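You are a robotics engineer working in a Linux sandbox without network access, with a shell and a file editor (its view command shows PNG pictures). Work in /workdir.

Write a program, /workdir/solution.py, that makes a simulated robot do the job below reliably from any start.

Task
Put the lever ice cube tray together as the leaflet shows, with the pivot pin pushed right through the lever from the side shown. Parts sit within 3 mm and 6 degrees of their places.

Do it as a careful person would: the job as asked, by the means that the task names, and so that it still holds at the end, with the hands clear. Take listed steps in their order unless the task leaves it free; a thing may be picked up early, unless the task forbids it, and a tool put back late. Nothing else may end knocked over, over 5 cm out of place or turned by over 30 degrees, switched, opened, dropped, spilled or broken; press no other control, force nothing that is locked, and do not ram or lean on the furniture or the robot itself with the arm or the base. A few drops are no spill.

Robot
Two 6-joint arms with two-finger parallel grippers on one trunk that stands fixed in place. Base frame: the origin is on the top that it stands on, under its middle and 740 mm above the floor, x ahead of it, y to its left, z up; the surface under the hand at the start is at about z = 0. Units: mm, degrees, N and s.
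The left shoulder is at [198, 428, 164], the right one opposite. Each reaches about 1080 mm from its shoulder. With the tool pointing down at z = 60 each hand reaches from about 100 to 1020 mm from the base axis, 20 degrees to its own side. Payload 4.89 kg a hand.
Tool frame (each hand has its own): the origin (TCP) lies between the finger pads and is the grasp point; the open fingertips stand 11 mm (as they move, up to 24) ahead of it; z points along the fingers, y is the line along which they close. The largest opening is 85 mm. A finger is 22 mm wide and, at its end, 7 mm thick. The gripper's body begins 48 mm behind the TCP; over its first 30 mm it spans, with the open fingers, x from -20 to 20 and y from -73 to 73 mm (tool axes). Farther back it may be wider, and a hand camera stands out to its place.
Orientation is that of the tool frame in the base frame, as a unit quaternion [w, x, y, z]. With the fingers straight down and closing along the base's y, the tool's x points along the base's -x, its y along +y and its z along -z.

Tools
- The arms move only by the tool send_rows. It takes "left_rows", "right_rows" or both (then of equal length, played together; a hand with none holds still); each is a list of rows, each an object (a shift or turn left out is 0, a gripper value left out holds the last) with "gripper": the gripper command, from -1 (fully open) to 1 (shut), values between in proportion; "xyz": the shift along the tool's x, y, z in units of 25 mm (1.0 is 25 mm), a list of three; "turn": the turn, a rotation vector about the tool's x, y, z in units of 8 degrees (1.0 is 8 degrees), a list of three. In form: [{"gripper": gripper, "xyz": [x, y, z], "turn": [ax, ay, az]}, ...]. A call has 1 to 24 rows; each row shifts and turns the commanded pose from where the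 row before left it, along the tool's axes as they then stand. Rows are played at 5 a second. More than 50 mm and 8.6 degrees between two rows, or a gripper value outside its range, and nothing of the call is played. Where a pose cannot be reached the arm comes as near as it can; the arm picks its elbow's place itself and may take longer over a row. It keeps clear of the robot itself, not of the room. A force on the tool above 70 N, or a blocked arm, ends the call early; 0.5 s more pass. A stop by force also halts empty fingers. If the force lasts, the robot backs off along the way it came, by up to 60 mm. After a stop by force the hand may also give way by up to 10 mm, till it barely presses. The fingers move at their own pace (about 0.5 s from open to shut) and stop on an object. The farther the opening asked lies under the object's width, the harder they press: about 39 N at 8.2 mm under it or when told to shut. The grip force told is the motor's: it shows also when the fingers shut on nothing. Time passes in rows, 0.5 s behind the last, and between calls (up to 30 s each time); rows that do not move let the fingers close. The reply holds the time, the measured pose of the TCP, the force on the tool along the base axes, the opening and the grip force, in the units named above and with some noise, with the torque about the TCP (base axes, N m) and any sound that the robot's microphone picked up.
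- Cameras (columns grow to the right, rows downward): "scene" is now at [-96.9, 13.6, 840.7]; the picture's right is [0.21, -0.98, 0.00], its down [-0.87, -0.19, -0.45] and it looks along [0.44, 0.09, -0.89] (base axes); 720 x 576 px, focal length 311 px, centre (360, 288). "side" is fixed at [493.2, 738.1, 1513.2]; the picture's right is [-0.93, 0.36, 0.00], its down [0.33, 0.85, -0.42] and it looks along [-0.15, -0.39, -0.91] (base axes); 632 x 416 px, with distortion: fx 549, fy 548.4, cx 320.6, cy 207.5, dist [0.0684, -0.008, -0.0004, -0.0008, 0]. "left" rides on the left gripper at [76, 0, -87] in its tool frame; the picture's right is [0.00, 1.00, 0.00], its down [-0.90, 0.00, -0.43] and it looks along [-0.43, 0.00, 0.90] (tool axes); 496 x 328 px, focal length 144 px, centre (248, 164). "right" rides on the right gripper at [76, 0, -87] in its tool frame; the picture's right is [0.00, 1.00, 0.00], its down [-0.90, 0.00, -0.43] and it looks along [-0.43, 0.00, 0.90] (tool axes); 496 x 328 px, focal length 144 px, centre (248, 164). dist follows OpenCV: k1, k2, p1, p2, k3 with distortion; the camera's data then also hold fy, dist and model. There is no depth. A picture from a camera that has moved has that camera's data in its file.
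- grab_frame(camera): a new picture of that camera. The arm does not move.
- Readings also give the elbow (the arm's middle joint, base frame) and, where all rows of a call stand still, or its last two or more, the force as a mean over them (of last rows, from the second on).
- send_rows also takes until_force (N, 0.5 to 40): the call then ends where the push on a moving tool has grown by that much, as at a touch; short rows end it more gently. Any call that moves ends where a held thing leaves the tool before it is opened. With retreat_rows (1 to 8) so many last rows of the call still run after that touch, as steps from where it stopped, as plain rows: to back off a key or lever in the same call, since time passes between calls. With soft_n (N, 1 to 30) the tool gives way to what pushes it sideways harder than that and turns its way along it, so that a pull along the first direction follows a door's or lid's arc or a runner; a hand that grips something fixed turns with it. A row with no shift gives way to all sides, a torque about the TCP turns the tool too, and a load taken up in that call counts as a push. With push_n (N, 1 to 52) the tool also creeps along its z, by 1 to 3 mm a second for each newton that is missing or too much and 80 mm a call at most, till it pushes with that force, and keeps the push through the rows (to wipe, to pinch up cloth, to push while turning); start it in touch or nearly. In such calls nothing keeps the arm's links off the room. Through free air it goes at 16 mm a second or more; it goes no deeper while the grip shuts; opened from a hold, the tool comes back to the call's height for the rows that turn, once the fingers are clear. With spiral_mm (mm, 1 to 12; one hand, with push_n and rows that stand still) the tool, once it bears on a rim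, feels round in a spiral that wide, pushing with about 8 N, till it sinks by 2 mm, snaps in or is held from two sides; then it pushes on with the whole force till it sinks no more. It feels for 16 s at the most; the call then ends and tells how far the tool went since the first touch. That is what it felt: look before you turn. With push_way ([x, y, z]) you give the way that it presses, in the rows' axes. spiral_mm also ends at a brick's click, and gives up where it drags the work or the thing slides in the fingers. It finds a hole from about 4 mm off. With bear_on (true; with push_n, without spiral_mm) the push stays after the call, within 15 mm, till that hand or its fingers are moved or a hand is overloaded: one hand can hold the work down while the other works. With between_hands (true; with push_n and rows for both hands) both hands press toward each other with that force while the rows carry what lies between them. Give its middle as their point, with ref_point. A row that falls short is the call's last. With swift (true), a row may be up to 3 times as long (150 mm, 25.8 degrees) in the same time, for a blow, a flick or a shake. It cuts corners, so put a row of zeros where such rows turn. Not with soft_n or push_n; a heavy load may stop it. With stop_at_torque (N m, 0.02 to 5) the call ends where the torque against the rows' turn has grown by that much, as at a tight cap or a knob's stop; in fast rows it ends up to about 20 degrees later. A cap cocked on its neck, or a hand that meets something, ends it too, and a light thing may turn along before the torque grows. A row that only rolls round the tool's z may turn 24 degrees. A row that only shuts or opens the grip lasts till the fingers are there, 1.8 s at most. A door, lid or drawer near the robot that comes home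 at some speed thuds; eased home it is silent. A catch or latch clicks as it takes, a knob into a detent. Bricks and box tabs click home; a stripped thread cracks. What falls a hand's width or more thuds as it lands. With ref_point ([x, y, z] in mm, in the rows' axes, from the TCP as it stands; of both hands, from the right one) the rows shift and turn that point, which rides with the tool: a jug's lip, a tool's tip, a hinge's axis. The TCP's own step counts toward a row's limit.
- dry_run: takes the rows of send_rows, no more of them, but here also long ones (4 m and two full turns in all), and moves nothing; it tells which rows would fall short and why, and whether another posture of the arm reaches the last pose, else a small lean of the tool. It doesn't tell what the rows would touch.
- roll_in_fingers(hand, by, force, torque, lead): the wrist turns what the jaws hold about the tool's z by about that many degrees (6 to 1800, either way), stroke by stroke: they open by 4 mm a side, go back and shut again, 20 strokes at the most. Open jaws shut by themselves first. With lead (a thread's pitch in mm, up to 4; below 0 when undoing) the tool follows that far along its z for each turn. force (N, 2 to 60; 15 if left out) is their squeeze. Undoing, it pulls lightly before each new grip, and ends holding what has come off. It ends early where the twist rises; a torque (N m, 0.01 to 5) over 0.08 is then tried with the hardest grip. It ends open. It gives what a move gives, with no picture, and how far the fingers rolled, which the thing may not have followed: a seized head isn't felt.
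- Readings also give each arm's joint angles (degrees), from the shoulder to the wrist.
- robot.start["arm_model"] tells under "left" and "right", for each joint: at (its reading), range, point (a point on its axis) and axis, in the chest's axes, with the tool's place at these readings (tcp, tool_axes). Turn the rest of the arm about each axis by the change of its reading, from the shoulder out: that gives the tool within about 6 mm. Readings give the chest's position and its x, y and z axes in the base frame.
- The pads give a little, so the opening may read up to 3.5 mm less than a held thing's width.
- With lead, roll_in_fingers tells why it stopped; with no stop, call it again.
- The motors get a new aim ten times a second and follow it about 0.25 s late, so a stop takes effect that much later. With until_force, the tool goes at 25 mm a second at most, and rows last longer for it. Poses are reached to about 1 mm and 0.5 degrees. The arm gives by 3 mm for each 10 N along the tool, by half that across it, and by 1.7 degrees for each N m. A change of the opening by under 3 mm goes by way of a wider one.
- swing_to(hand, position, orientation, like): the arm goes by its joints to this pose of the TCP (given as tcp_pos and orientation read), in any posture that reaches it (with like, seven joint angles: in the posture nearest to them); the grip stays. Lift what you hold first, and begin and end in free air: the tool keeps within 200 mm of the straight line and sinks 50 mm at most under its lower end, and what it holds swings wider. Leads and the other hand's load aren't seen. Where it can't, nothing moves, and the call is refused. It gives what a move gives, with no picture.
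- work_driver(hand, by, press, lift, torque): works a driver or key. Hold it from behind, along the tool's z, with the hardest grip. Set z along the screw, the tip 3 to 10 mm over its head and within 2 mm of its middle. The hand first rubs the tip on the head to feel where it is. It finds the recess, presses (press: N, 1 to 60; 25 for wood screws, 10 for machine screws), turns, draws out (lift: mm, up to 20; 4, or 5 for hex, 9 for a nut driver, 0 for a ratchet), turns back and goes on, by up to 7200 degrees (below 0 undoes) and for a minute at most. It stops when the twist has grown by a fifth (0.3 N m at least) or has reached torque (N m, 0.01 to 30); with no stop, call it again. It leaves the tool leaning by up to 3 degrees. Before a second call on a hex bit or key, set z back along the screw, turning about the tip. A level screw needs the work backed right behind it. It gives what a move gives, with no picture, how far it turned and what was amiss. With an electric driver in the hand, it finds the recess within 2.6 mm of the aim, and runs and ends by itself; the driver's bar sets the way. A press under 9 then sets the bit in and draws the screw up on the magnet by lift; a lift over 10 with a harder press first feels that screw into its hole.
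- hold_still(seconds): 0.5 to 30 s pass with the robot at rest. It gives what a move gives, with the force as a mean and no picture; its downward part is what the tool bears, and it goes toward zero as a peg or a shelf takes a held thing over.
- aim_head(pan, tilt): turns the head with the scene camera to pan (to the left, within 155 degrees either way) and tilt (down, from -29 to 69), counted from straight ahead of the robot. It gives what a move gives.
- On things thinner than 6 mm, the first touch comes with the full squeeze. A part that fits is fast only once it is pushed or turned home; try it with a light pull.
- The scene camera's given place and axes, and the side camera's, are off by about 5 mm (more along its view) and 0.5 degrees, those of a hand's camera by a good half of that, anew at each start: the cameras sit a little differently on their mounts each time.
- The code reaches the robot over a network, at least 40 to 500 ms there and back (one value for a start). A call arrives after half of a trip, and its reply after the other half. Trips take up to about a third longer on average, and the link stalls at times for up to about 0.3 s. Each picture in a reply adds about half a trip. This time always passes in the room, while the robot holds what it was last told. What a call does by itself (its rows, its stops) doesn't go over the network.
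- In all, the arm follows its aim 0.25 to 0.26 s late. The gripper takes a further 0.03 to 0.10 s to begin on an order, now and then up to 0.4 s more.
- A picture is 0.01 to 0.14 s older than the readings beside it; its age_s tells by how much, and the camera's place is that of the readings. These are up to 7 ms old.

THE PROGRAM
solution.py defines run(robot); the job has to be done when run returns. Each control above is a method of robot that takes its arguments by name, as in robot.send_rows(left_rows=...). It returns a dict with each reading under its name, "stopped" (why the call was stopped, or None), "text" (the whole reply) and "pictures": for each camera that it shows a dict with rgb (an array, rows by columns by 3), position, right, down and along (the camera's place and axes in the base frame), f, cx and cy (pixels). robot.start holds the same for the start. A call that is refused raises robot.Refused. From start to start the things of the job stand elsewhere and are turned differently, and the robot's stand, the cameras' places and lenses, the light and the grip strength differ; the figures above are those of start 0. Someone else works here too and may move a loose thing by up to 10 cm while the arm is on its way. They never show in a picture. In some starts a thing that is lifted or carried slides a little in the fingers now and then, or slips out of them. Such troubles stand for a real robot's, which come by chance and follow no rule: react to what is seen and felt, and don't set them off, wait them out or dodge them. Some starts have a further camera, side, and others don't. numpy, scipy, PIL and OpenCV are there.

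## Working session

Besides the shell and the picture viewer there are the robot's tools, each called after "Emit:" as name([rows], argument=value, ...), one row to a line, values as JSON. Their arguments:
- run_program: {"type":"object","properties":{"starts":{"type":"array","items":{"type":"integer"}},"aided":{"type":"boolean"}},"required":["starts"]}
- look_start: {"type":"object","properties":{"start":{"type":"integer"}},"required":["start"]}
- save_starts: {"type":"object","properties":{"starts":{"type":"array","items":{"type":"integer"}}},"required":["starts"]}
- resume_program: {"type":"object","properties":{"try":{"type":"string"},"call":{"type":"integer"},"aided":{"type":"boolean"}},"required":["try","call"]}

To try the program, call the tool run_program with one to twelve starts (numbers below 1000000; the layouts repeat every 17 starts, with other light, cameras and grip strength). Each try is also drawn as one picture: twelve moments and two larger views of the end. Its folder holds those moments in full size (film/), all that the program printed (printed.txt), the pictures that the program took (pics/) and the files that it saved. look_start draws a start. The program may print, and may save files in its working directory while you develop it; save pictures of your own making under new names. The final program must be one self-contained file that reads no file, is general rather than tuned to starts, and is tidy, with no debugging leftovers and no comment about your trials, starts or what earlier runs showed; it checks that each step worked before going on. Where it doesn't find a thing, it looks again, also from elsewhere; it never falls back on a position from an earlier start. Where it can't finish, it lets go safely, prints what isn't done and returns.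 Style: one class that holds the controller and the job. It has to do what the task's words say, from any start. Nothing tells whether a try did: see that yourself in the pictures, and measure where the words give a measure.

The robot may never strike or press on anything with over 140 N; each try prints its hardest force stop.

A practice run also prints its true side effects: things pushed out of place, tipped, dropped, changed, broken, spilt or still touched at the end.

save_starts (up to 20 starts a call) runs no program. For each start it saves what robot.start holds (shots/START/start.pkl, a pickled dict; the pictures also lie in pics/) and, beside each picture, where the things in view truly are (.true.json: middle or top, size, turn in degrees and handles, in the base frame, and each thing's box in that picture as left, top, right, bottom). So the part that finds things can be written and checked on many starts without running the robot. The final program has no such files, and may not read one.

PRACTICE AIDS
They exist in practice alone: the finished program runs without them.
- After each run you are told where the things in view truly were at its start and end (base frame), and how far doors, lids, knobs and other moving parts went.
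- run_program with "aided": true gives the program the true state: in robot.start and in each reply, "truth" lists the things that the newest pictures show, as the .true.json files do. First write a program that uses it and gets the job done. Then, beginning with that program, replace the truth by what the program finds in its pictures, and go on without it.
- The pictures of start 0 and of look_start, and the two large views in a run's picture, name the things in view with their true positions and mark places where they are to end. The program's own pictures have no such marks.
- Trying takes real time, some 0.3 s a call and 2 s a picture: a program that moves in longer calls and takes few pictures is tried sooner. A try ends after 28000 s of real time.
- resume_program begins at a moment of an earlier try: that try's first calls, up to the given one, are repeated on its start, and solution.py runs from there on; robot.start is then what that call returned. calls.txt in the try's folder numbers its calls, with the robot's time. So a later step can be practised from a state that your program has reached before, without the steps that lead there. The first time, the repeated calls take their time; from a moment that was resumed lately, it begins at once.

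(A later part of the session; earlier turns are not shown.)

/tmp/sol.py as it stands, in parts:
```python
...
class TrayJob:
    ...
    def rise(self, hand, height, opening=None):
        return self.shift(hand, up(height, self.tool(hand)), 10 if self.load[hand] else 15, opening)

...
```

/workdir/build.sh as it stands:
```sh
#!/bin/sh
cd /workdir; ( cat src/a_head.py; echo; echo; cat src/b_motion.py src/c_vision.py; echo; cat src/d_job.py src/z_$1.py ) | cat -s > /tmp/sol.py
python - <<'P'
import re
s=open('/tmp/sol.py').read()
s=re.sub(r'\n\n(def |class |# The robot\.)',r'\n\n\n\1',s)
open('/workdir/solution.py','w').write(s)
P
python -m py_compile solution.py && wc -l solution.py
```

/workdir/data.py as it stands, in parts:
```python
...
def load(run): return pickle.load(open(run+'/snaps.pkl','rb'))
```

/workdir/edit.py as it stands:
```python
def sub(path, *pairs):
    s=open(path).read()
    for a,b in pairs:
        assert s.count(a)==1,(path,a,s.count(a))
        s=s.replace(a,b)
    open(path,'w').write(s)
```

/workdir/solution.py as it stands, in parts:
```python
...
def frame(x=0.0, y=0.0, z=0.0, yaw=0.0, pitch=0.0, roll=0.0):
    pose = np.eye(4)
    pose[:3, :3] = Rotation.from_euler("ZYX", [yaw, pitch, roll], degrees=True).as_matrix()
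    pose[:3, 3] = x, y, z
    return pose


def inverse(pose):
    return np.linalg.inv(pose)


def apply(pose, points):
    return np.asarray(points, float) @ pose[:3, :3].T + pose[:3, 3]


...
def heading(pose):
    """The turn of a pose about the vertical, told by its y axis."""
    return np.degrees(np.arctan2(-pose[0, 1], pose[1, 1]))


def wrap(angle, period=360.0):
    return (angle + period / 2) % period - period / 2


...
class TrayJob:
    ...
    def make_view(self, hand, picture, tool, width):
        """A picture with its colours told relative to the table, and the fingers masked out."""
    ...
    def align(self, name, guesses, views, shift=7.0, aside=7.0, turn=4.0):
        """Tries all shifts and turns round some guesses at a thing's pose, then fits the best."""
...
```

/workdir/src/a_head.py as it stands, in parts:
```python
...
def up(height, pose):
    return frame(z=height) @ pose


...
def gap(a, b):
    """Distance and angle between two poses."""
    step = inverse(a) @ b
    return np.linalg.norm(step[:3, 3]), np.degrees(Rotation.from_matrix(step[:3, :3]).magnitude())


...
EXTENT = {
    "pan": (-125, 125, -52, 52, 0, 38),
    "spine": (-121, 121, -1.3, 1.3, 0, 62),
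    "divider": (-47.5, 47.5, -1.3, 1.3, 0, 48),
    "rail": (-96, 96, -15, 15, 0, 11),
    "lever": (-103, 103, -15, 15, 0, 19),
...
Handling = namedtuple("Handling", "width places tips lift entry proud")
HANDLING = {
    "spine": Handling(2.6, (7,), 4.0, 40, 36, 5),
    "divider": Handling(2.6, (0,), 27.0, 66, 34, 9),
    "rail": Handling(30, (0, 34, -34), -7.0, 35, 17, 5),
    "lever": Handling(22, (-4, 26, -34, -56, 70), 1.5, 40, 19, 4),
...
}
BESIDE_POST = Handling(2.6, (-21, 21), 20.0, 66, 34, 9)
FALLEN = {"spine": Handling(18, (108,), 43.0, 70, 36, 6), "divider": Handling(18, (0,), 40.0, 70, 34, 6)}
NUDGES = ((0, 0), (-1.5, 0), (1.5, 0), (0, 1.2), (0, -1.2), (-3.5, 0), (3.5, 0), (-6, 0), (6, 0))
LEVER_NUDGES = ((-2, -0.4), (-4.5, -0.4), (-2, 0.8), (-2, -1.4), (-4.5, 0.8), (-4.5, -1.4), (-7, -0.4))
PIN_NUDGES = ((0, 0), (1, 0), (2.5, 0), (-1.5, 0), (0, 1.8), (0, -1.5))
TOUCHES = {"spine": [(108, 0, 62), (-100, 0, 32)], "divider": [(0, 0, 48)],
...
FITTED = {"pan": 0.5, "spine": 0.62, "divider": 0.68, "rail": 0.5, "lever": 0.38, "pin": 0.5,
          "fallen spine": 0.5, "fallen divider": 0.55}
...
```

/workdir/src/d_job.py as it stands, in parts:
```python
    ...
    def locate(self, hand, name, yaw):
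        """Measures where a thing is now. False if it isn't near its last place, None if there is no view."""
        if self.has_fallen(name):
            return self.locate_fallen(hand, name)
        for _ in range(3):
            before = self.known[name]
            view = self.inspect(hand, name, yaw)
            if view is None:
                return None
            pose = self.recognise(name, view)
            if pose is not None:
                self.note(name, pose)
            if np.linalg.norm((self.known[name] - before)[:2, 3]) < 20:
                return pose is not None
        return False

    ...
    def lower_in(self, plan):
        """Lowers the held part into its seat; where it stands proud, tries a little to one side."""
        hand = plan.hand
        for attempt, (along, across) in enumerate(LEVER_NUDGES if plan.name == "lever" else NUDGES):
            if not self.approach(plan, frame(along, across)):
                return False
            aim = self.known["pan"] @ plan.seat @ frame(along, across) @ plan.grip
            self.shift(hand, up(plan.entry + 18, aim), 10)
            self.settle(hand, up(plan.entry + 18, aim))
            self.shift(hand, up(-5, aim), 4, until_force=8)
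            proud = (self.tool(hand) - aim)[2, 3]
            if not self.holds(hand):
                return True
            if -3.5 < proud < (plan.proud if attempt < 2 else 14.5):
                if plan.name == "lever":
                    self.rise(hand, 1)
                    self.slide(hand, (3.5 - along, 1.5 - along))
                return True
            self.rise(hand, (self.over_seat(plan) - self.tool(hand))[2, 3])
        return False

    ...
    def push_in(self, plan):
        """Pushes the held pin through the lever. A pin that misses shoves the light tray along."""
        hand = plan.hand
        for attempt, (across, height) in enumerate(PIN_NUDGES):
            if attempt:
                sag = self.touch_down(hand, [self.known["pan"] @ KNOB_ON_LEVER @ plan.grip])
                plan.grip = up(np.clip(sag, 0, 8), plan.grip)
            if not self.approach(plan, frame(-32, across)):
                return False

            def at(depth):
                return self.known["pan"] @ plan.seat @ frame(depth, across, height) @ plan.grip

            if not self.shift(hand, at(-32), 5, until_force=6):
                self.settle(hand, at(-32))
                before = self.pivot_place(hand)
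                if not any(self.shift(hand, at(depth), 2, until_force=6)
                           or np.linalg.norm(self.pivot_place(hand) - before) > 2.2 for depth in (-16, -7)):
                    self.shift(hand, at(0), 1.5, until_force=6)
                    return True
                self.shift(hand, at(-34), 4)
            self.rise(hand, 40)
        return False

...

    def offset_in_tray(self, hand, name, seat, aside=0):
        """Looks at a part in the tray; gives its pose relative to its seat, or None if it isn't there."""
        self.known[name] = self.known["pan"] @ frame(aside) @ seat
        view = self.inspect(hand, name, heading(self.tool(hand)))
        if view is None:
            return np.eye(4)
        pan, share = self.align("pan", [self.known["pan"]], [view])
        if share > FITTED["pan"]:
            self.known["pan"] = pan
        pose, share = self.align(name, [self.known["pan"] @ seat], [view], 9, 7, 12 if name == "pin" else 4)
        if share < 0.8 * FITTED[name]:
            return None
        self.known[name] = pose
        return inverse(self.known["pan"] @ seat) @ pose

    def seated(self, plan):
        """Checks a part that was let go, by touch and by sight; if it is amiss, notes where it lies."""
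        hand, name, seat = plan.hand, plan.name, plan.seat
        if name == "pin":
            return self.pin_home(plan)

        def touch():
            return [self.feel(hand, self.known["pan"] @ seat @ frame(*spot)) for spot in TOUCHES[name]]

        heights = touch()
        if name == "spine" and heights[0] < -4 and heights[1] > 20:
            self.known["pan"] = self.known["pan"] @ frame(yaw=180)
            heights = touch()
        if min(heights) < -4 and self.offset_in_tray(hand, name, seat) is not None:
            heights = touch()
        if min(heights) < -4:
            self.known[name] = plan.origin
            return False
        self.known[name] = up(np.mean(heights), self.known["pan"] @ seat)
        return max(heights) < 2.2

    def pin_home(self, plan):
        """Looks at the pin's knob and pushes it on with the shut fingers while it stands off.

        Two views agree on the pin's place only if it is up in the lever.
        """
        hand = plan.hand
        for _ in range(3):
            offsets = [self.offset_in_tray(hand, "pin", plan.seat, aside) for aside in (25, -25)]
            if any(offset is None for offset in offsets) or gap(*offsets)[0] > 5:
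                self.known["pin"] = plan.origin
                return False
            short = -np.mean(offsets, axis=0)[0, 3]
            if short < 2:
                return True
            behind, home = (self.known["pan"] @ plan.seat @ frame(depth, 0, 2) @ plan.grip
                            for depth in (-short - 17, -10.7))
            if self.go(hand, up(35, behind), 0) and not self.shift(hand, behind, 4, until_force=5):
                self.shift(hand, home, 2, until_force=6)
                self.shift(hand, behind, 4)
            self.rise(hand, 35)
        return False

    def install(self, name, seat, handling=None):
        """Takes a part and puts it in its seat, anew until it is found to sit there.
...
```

```bash
cd /workdir && ./build.sh final && cat vt.py | head -40; cat > t_lever.py <<'P'
import pickle,glob,sys,numpy as np
from types import SimpleNamespace
import solution as s
from solution import *
np.set_printoptions(precision=1,suppress=True,linewidth=200)
st=pickle.load(open('shots/0/start.pkl','rb'))
job=TrayJob(SimpleNamespace(start=st))
for run in sorted(glob.glob('runs/019_*')+glob.glob('runs/016_*')):
    S=pickle.load(open(run+'/snaps.pkl','rb'))
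    I=[i for i,x in enumerate(S) if x['tag'].startswith('push_in/approach')][:1]+[i for i,x in enumerate(S) if 'offset_in_tray' in x['tag']][-1:]
    for i in I:
        x=S[i]; job.mount[x['hand']]=x['mount']
        v=job.make_view(x['hand'],x['pic'],x['tool'],x['width'])
        pan,sh=job.align('pan',[x['known']['pan']],[v])
        seat=frame(15.5,0,47)
        pose,share=job.align('lever',[pan@seat],[v],9,11,4)
        t=[t for t in x['truth'] if t['name']=='lever'][0]
        off=inverse(pan@seat)@pose
        true=(np.array(t['centre'])-(pan@seat)[:3,3])@pan[:3,:3]
        print(run[5:],i,f'{sh:.2f} {share:.2f}','off',off[:2,3],f'{heading(off):.1f}','true',true[:2],f"{wrap(t['yaw']-heading(pan),180):.1f}",'fork',apply(off,[92,0,0])[1].round(1))
P
python t_lever.py
```

```text
1319 solution.py
from data import *
import time
src=''.join(open(f'src/{n}.py').read() for n in('a_head','b_motion','c_vision'))
exec(src)
class R: start=pickle.load(open('shots/0/start.pkl','rb'))
np.set_printoptions(precision=2,suppress=True,linewidth=190)
def job(): return TrayJob(R)
def view(j,s): return j.make_view(s['hand'],s['pic'],s['tool'],s['width'])
def bias(s): return np.array(s['pic']['position'])-(s['tool']@CAMERA)[:3,3]
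def err(P,T,period=180,b=0):
    P=P.copy(); P[:3,3]+=b
    d=inverse(T)@P; return np.array([d[0,3],d[1,3],d[2,3],wrap(heading(P)-heading(T),period)])
def draw(j,v,s,name,pose,k=3,im=None,col=(0,255,0)):
    if im is None: im=cv2.resize(s['pic']['rgb'][...,::-1],None,fx=k,fy=k,interpolation=cv2.INTER_CUBIC)
    for u in j.project(v,apply(pose,j.stroke_samples(STROKES[name])[0])): cv2.circle(im,tuple(int(a) for a in np.clip((u+.5)*k-.5,-9,9999).round()),0,col,2)
    return im
016_start10 35 0.87 0.55 off [0.7 0.3] 0.2 true [0.8 0.3] 0.5 fork 0.7
016_start10 39 0.72 0.72 off [0.2 0.5] 0.4 true [1.1 0.8] 0.5 fork 1.2
016_start11 36 0.91 0.76 off [-0.  -0.2] -0.6 true [ 0.4 -0.2] -1.0 fork -1.1
016_start11 40 0.76 0.70 off [1.5 0.6] 0.3 true [0.  1.1] 0.1 fork 1.1
016_start12 41 0.88 0.70 off [1.1 0.5] 0.1 true [1.8 1.3] -0.1 fork 0.7
016_start12 45 0.87 0.70 off [0.4 0.8] 0.3 true [0.8 1.8] -0.4 fork 1.3
016_start13 35 0.89 0.75 off [ 1.1 -0.3] 0.2 true [ 1.5 -0.5] 0.6 fork 0.0
016_start13 39 0.83 0.69 off [ 1.  -0.5] 1.0 true [ 0.5 -0.3] 1.5 fork 1.2
016_start14 36 0.90 0.73 off [ 0.6 -0.6] -0.1 true [0.7 0.3] 0.4 fork -0.7
016_start14 40 0.81 0.75 off [-0.7  2.8] -0.6 true [0.3 2.5] -0.7 fork 1.7
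016_start15 45 0.91 0.67 off [ 0.8 -0.2] 0.1 true [1.1 0.6] -0.2 fork 0.0
016_start15 49 0.89 0.72 off [1.2 0.4] 0.7 true [0.5 1.7] 0.8 fork 1.5
016_start16 36 0.91 0.66 off [-1.9 -0.6] 0.3 true [-2.7 -0.4] -0.3 fork -0.2
016_start16 46 0.92 0.68 off [0.8 0.5] 0.8 true [-0.1  0.7] 0.4 fork 1.7
016_start4 35 0.89 0.66 off [1.6 0.6] -1.1 true [1.4 0.7] -1.1 fork -1.1
016_start4 39 0.77 0.64 off [-0.5  1.3] -0.1 true [0.8 2.4] -0.1 fork 1.1
019_start34 39 0.91 0.71 off [ 1.  -0.3] 0.3 true [1.4 0.4] -0.1 fork 0.1
019_start34 44 0.89 0.58 off [0.7 0.6] -0.0 true [1.3 1. ] -0.0 fork 0.6
019_start35 34 0.91 0.67 off [ 0.9 -0.2] -0.5 true [ 0.7 -0.3] 0.5 fork -0.9
019_start35 39 0.85 0.64 off [ 0.5 -0.4] 0.1 true [ 1.3 -0.5] 0.5 fork -0.3
019_start36 38 0.87 0.63 off [1.5 0.3] 0.1 true [1.6 0.4] 0.6 fork 0.5
019_start36 43 0.91 0.71 off [1.5 0.5] 0.5 true [0.9 1.1] 0.6 fork 1.3
019_start37 55 0.88 0.65 off [-0.1 -0.5] 0.2 true [-0.9 -0.9] -0.2 fork -0.2
019_start37 76 0.88 0.61 off [0.5 1.4] 0.2 true [0.3 1.7] 0.2 fork 1.7
019_start38 36 0.89 0.62 off [-1.2 -2.3] 1.4 true [-1.7 -1.5] 1.4 fork -0.1
019_start38 41 0.88 0.60 off [ 1.3 -0.8] 1.0 true [ 0.8 -1. ] 1.3 fork 0.8
019_start39 47 0.90 0.63 off [-0.3  0.2] 0.1 true [-0.5  0.1] 0.2 fork 0.3
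019_start39 52 0.90 0.65 off [0.2 0.4] 0.4 true [0.1 0.6] 0.2 fork 1.0
019_start40 38 0.90 0.62 off [ 1.8 -0.6] -0.0 true [ 1.4 -1.2] -0.2 fork -0.7
019_start40 43 0.92 0.68 off [ 0.5 -0.5] 0.4 true [ 0.7 -0.2] 0.9 fork 0.2
019_start41 38 0.91 0.66 off [2.3 0.2] -0.4 true [ 1.7 -0.6] 0.1 fork -0.4
019_start41 43 0.94 0.76 off [-0.5  0. ] 0.9 true [0.5 0.1] 1.2 fork 1.5
019_start42 35 0.91 0.67 off [-1.1 -0.4] 0.5 true [-0.8  0.1] 0.3 fork 0.4
019_start42 40 0.89 0.61 off [ 0.1 -0.2] 1.0 true [0.5 0.7] 0.3 fork 1.3
019_start43 42 0.87 0.64 off [ 1.4 -6.4] -1.6 true [ 0.4 -5.5] -2.0 fork -9.1
019_start43 62 0.88 0.72 off [-0.4 -6. ] -0.4 true [ 0.3 -7.5] -0.5 fork -6.6
019_start44 37 0.89 0.64 off [ 0.7 -0.3] 0.5 true [ 1.4 -0.5] -0.0 fork 0.5
019_start44 46 0.88 0.70 off [ 0.3 -0.4] 1.0 true [0. 1.] 0.8 fork 1.1
019_start45 37 0.91 0.74 off [-0.4  0.7] -0.5 true [ 0.  -0.6] 0.2 fork -0.1
019_start45 42 0.76 0.69 off [-0.2 -0.1] 0.0 true [-0.2 -0.5] 0.2 fork -0.1
```

```bash
cd /workdir && cat > trace2.py <<'P'
import pickle,sys,numpy as np
from scipy.spatial.transform import Rotation as R
np.set_printoptions(precision=1,suppress=True,linewidth=220)
L=pickle.load(open(f'runs/{sys.argv[1]}/log.pkl','rb'))
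t0,t1=float(sys.argv[2]),float(sys.argv[3])
for i,c in enumerate(L):
    r=c['reply']
    if 't' in r and t0<=r['t']<=t1 and c['control']=='send_rows':
        a=c['args']; h='left' if 'left_rows' in a or a.get('camera')=='left' else 'right'
        p=np.array(r[h+'_tcp_pos']); w,x,y,z=r[h+'_orientation']; M=R.from_quat([x,y,z,w]).as_matrix()
        D=[t for t in r.get('truth') or [] if t['name']=='divider']
        if not D: continue
        t=min(D,key=lambda t:np.linalg.norm(t['centre']-p))
        print(i,f"{r['t']:.0f}",c['tag'].split('/')[-1][:8],p,'zdown',round(np.degrees(np.arccos(-M[2,2]))),'w',r[h+'_width'],'| div',t['centre'],t['yaw'],'t',t['tilt'],'in tool',(t['centre']-p)@M)
P
python trace2.py 018_start14 532 560; echo; python trace2.py 018_start4 720 745; echo; python trace2.py 018_start2 632 660;  echo; python trace2.py 018_start4 452 472
```

```text
248 532 settle [202.8 318.4  42.4] zdown 45 w 41.9 | div [191.0, 340.0, 1.0] -80.0 t 90 in tool [11.9 -0.3 46.7]
249 534 pick [203.8 317.1  23.5] zdown 45 w 41.9 | div [191.0, 340.0, 1.0] -80.0 t 90 in tool [-2.6 -0.1 34.5]
250 536 pick [203.8 317.   25. ] zdown 45 w 18.0 | div [191.0, 340.0, 2.0] 106.0 t 90 in tool [-2.3 -0.2 34.9]
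251 538 pick [204.7 317.2  93.3] zdown 45 w 18.0 | div [192.0, 341.0, 70.0] 99.0 t 90 in tool [-2.5 -0.6 35.6]
252 542 go [254.9  45.3 158.3] zdown 0 w 18.0 | div [255.0, 48.0, 123.0] -99.0 t 45 in tool [-2.7  0.2 35.3]
254 545 go [246.2 -10.1 136. ] zdown 45 w 18.0 | div [243.0, -33.0, 109.0] -99.0 t 0 in tool [-2.8 -0.1 35.4]
255 547 lower_in [246.6 -10.8 107.2] zdown 45 w 18.0 | div [243.0, -34.0, 81.0] -99.0 t 0 in tool [-2.1 -0.2 35.1]
256 548 settle [247.7 -10.5 106.2] zdown 45 w 18.0 | div [244.0, -33.0, 79.0] -99.0 t 1 in tool [-3.  -0.1 35.4]
257 550 settle [246.3  -9.  105.2] zdown 45 w 18.0 | div [243.0, -32.0, 79.0] -99.0 t 0 in tool [-2.1 -0.1 35. ]
258 551 settle [245.6 -10.2 106.3] zdown 45 w 18.0 | div [242.0, -34.0, 79.0] -99.0 t 0 in tool [-2.4 -0.2 36.3]
259 553 lower_in [245.9 -10.5  94.2] zdown 45 w 0.0 | div [248.0, 0.0, 28.0] -98.0 t 2 in tool [-54.5  -0.7  39. ]
260 554 release [245.9 -10.5  94.2] zdown 45 w 25.9 | div [248.0, 0.0, 28.0] -98.0 t 1 in tool [-54.5  -0.7  39. ]
261 555 release [246.5  -9.3 106. ] zdown 45 w 25.9 | div [248.0, 0.0, 28.0] -98.0 t 1 in tool [-62.   -0.3  48.3]

395 720 settle [316.1 378.1  59.6] zdown 45 w 42.3 | div [305.0, 356.0, 18.0] -145.0 t 90 in tool [11.8  0.5 46.9]
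396 722 pick [316.6 379.3  40.4] zdown 45 w 42.3 | div [305.0, 356.0, 18.0] 161.0 t 90 in tool [-2.6  0.2 34.2]
397 723 pick [316.8 379.9  41.4] zdown 45 w 18.2 | div [306.0, 353.0, 18.0] 53.0 t 90 in tool [-3.9  2.6 37. ]
398 726 pick [315.8 378.9 111.4] zdown 45 w 18.2 | div [305.0, 352.0, 88.0] 74.0 t 90 in tool [-3.9  2.6 37. ]
399 731 go [245.7 -53.3 158.9] zdown 0 w 18.2 | div [249.0, -56.0, 122.0] -74.0 t 46 in tool [-3.3  2.3 36.9]
401 733 go [251.4 -66.7 136.7] zdown 45 w 18.2 | div [247.0, -44.0, 108.0] -74.0 t 5 in tool [-4.2  2.2 36.5]
402 735 lower_in [250.7 -67.8 106.3] zdown 45 w 18.2 | div [246.0, -45.0, 78.0] -73.0 t 5 in tool [-3.4  2.1 36.4]
403 736 settle [250.7 -67.9 106.2] zdown 45 w 18.2 | div [246.0, -45.0, 78.0] -73.0 t 6 in tool [-3.6  2.  36.4]
404 739 lower_in [251.  -67.7  74.4] zdown 45 w 0.1 | div [242.0, -44.0, 45.0] -73.0 t 15 in tool [-2.9 -2.  38.7]
405 740 release [251.  -67.7  74.4] zdown 45 w 26.1 | div [242.0, -44.0, 45.0] -73.0 t 15 in tool [-2.9 -2.  38.7]
406 741 release [251.2 -68.7 106.2] zdown 45 w 26.1 | div [242.0, -44.0, 45.0] -73.0 t 15 in tool [-24.6  -1.9  61.9]
407 745 go [244.1 -43.4 102. ] zdown 0 w 0.0 | div [242.0, -44.0, 45.0] -73.0 t 15 in tool [-2.2  0.1 57. ]

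326 633 settle [294.4 268.3  59.4] zdown 45 w 41.4 | div [292.0, 255.0, 18.0] 75.0 t 90 in tool [-38.8  -2.1  19.7]
327 634 pick [294.5 266.6  38.8] zdown 45 w 41.9 | div [292.0, 255.0, 18.0] -167.0 t 90 in tool [-23.   -2.2   6.4]
328 635 pick [294.5 266.1  40. ] zdown 45 w 18.0 | div [294.0, 256.0, 18.0] 113.0 t 90 in tool [-22.7  -0.3   8.4]
329 638 pick [293.5 266.7 108.6] zdown 45 w 18.0 | div [293.0, 256.0, 87.0] 113.0 t 90 in tool [-22.8  -0.2   7.7]
330 641 go [194.3  -9.5 158.7] zdown 0 w 18.0 | div [172.0, -12.0, 151.0] 6.0 t 135 in tool [-22.4   0.1   7.8]
332 644 go [290.6  -3.5 137. ] zdown 45 w 18.0 | div [269.0, -5.0, 147.0] 6.0 t 179 in tool [-22.4  -0.8   8.2]
333 645 lower_in [289.7  -0.3 107.2] zdown 45 w 18.0 | div [268.0, -2.0, 118.0] 6.0 t 179 in tool [-23.   -0.5   7.7]
334 646 settle [291.3  -2.1 106.5] zdown 45 w 18.0 | div [270.0, -4.0, 117.0] 6.0 t 179 in tool [-22.5  -0.3   7.7]
335 648 settle [290.5  -0.7 107.5] zdown 45 w 18.0 | div [269.0, -3.0, 118.0] 6.0 t 179 in tool [-22.7   0.    7.8]
336 652 lower_in [290.5  -1.5  56.6] zdown 45 w 18.0 | div [269.0, -3.0, 67.0] 6.0 t 178 in tool [-22.6  -0.6   7.9]
337 652 release [290.7  -0.5  56.8] zdown 45 w 26.6 | div [269.0, -2.0, 60.0] 9.0 t 174 in tool [-17.6  -0.7  13.1]
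338 654 release [289.7  -1.1 105.9] zdown 45 w 26.6 | div [260.0, -6.0, 48.0] 9.0 t 118 in tool [19.6  1.8 62.2]
339 660 go [277.6  -4.1 104.9] zdown 16 w 0.0 | div [260.0, -6.0, 48.0] 6.0 t 117 in tool [32.3 -1.6 50. ]

269 453 pick [304.5 331.5  41.8] zdown 45 w 18.0 | div [305.0, 355.0, 25.0] -117.0 t 69 in tool [ 26.6 -10.7  -3. ]
270 456 pick [304.2 330.1 109.2] zdown 45 w 18.0 | div [292.0, 307.0, 85.0] -117.0 t 90 in tool [-1.4  0.3 35.6]
271 460 go [245.7 -54.4 158.2] zdown 0 w 18.0 | div [246.0, -56.0, 123.0] -73.0 t 45 in tool [-1.6 -0.2 35.2]
273 463 go [222.3  31.3 135.8] zdown 45 w 18.0 | div [216.0, 54.0, 110.0] -73.0 t 1 in tool [-1.7  0.5 34.9]
274 464 lower_in [222.9  30.8 105.8] zdown 45 w 18.0 | div [216.0, 54.0, 79.0] -73.0 t 0 in tool [-1.9 -0.  36.1]
275 465 settle [222.9  30.8 105.9] zdown 45 w 18.0 | div [216.0, 54.0, 80.0] -73.0 t 0 in tool [-1.2 -0.  35.4]
276 469 lower_in [223.5  31.3  54.1] zdown 45 w 18.0 | div [217.0, 54.0, 28.0] -73.0 t 1 in tool [-1.8  0.2 35.2]
277 470 release [223.5  31.3  54. ] zdown 45 w 25.8 | div [217.0, 54.0, 28.0] -73.0 t 1 in tool [-1.7  0.2 35.1]
278 472 release [223.4  29.6 106.7] zdown 45 w 25.8 | div [217.0, 54.0, 28.0] -73.0 t 1 in tool [-37.9   0.8  73.5]
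```

```bash
cd /workdir && python - <<'P'
from edit import sub
sub('src/a_head.py',
('Handling(2.6, (7,), 4.0, 40, 36, 5)','Handling(2.6, (7,), 4.0, 40, 36, 12)'),
('Handling(2.6, (0,), 27.0, 66, 34, 9)','Handling(2.6, (0,), 27.0, 66, 34, 13.5)'),
('Handling(30, (0, 34, -34), -7.0, 35, 17, 5)','Handling(30, (0, 34, -34), -7.0, 35, 17, 9)'),
('Handling(2.6, (-21, 21), 20.0, 66, 34, 9)','Handling(2.6, (-21, 21), 20.0, 66, 34, 13.5)'),
('Handling(18, (0,), 40.0, 70, 34, 6)','Handling(18, (0,), 38.5, 70, 34, 6)'),
('PIN_NUDGES = ((0, 0), (1, 0), (2.5, 0), (-1.5, 0), (0, 1.8), (0, -1.5))','PIN_NUDGES = ((0, 0), (0, 0.3), (0, 1.7), (1.8, 0), (-1.8, 0), (0, -1.4))'),
)
sub('src/d_job.py',
('if -3.5 < proud < (plan.proud if attempt < 2 else 14.5):','if -3.5 < proud < (plan.proud if attempt < 2 else 14.5 if attempt < 4 else 17):'),
('''        """Pushes the held pin through the lever. A pin that misses shoves the light tray along."""
''','''        """Pushes the held pin through the lever. A pin that misses shoves the light tray along.

        The pin is aimed a little low, so that it rides on the holes' floor and holds the tray down.
        """
'''),
('np.clip(sag, 0, 8)','np.clip(sag, -3, 8)'),
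('frame(depth, across, height) @ plan.grip','frame(depth, across, height - 1.1) @ plan.grip'),
('for depth in (-16, -7)):','for depth in (-17, -12, -6)):'),
('''    def offset_in_tray(self, hand, name, seat, aside=0):
        """Looks at a part in the tray; gives its pose relative to its seat, or None if it isn't there."""
        self.known[name] = self.known["pan"] @ frame(aside) @ seat
''','''    def offset_in_tray(self, hand, name, seat, ahead=0):
        """Looks at a part in the tray; gives its pose relative to its seat, or None if it isn't there."""
        self.known[name] = self.known["pan"] @ seat @ frame(ahead)
'''),
('''        pose, share = self.align(name, [self.known["pan"] @ seat], [view], 9, 7, 12 if name == "pin" else 4)
        if share < 0.8 * FITTED[name]:
            return None
        self.known[name] = pose
        return inverse(self.known["pan"] @ seat) @ pose
''','''        place = self.known["pan"] @ seat
        pose, share = self.align(name, [place], [view], *((9, 5, 12) if name == "pin" else (9, 11, 4)))
        return inverse(place) @ pose if share > 0.8 * FITTED[name] else None
'''),
('''        if min(heights) < -4 and self.offset_in_tray(hand, name, seat) is not None:
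            heights = touch()
        if min(heights) < -4:
            self.known[name] = plan.origin
            return False
        self.known[name] = up(np.mean(heights), self.known["pan"] @ seat)
        return max(heights) < 2.2
''','''        offset = self.offset_in_tray(hand, name, seat) if name in ("spine", "lever") or min(heights) < -4 else None
        if offset is None:
            offset = np.eye(4)
        elif min(heights) < -4:
            heights = touch()
        if min(heights) < -4:
            self.known[name] = plan.origin
            return False
        self.known[name] = up(np.mean(heights), self.known["pan"] @ seat @ offset)
        ends = apply(offset, [(x, 0, 0) for x in EXTENT[name][:2]])
        return max(heights) < 2.2 and np.abs(offset[:2, 3]).max() < 3 and np.abs(ends[:, 1]).max() < 5.5
'''),
('''        for _ in range(3):
            offsets = [self.offset_in_tray(hand, "pin", plan.seat, aside) for aside in (25, -25)]
            if any(offset is None for offset in offsets) or gap(*offsets)[0] > 5:
                self.known["pin"] = plan.origin
                return False
            short = -np.mean(offsets, axis=0)[0, 3]
            if short < 2:
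                return True
            behind, home = (self.known["pan"] @ plan.seat @ frame(depth, 0, 2) @ plan.grip
                            for depth in (-short - 17, -10.7))
''','''        for ahead in (-4, 4, -10, 0):
            near, far = (self.offset_in_tray(hand, "pin", plan.seat, ahead + more) for more in (0, 45))
            if near is None or far is None or abs(near[0, 3] - far[0, 3]) > 5:
                continue
            if near[0, 3] > -2:
                return True
            behind, home = (self.known["pan"] @ plan.seat @ frame(depth, 0, 2) @ plan.grip
                            for depth in (near[0, 3] - 17, -10.7))
'''),
('''            self.rise(hand, 35)
        return False
''','''            self.rise(hand, 35)
        self.known["pin"] = plan.origin
        return False
'''))
P
./build.sh final; sed -e "s/push_in\/approach')\]\[:1\].*/lower_in\/approach') and x['load'][0]=='divider'][:1]/" -e "s/frame(15.5,0,47)/frame(0,0,4)/; s/align('lever'/align('spine'/; s/=='lever'/=='slotted spine'/" t_lever.py > t_spine.py; python t_spine.py
```

```text
1323 solution.py
016_start10 19 0.92 0.70 off [ 0.7 -0.5] -0.1 true [ 0.7 -0.7] -0.8 fork -0.7
016_start11 19 0.94 0.57 off [-0. -3.] 0.1 true [ 0.1 -0.7] 0.3 fork -2.9
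016_start12 23 0.94 0.71 off [-1.2  3.2] -0.2 true [-0.   0.1] 0.2 fork 2.9
016_start13 19 0.93 0.60 off [-0.6  3.3] -0.2 true [-0.9  0.5] -0.2 fork 3.0
016_start14 19 0.94 0.58 off [0.8 5. ] 0.9 true [0.8 0.3] -0.0 fork 6.4
016_start15 28 0.91 0.56 off [-0.9  0.5] -0.1 true [-0.4  0.2] 0.4 fork 0.4
016_start16 13 0.93 0.85 off [-0.   0.7] 0.0 true [0.4 0.7] -0.5 fork 0.7
016_start4 19 0.94 0.83 off [-0.3  0.1] -0.0 true [-0.3 -0.7] 0.1 fork 0.1
019_start34 19 0.93 0.62 off [0.2 3. ] -0.2 true [0.4 0.2] -0.3 fork 2.7
019_start35 18 0.92 0.79 off [ 0.5 -0.1] -0.0 true [ 0.1 -0.2] -0.6 fork -0.2
019_start36 19 0.94 0.69 off [-0.3 -0.2] -0.1 true [-0.1 -0.3] 0.2 fork -0.3
019_start37 21 0.94 0.81 off [-0.  -0.3] 0.0 true [ 0.3 -0.1] -0.4 fork -0.3
019_start38 19 0.94 0.82 off [0.4 0.4] -0.1 true [ 0.1 -0. ] 0.4 fork 0.2
019_start39 18 0.94 0.77 off [ 0.7 -0.3] -0.3 true [1.3 0.1] -0.7 fork -0.8
019_start40 19 0.92 0.75 off [-0.2 -0.4] -0.2 true [ 0.3 -0.4] -0.1 fork -0.7
019_start41 22 0.88 0.81 off [ 0.9 -0. ] -0.0 true [0.6 1.1] -0.9 fork -0.1
019_start42 19 0.94 0.65 off [0.3 3.5] -0.3 true [0.2 0.9] 0.6 fork 3.1
019_start43 20 0.92 0.58 off [ 0.7 -2.8] -0.0 true [ 0.2 -0.1] -0.0 fork -2.9
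019_start44 18 0.93 0.88 off [0.1 0. ] -0.1 true [0.1 0.5] 0.3 fork -0.1
019_start45 20 0.93 0.66 off [ 0.2 -0.3] 0.0 true [0.  0.2] 0.4 fork -0.3
```

```bash
cd /workdir && python - <<'P'
from edit import sub
sub('src/d_job.py',
('''        offset = self.offset_in_tray(hand, name, seat) if name in ("spine", "lever") or min(heights) < -4 else None
        if offset is None:
            offset = np.eye(4)
        elif min(heights) < -4:
            heights = touch()
        if min(heights) < -4:
            self.known[name] = plan.origin
            return False
        self.known[name] = up(np.mean(heights), self.known["pan"] @ seat @ offset)
        ends = apply(offset, [(x, 0, 0) for x in EXTENT[name][:2]])
        return max(heights) < 2.2 and np.abs(offset[:2, 3]).max() < 3 and np.abs(ends[:, 1]).max() < 5.5
''','''        if min(heights) < -4 and self.offset_in_tray(hand, name, seat) is not None:
            heights = touch()
        if min(heights) < -4:
            self.known[name] = plan.origin
            return False
        offset = self.offset_in_tray(hand, name, seat) if name == "lever" else None
        offset = np.eye(4) if offset is None else offset
        self.known[name] = up(np.mean(heights), self.known["pan"] @ seat @ offset)
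        ends = apply(offset, [(x, 0, 0) for x in EXTENT[name][:2]])
        return max(heights) < 2.2 and np.abs(offset[:2, 3]).max() < 3 and np.abs(ends[:, 1]).max() < 5.5
'''))
P
./build.sh debug
```

```text
1440 solution.py
```

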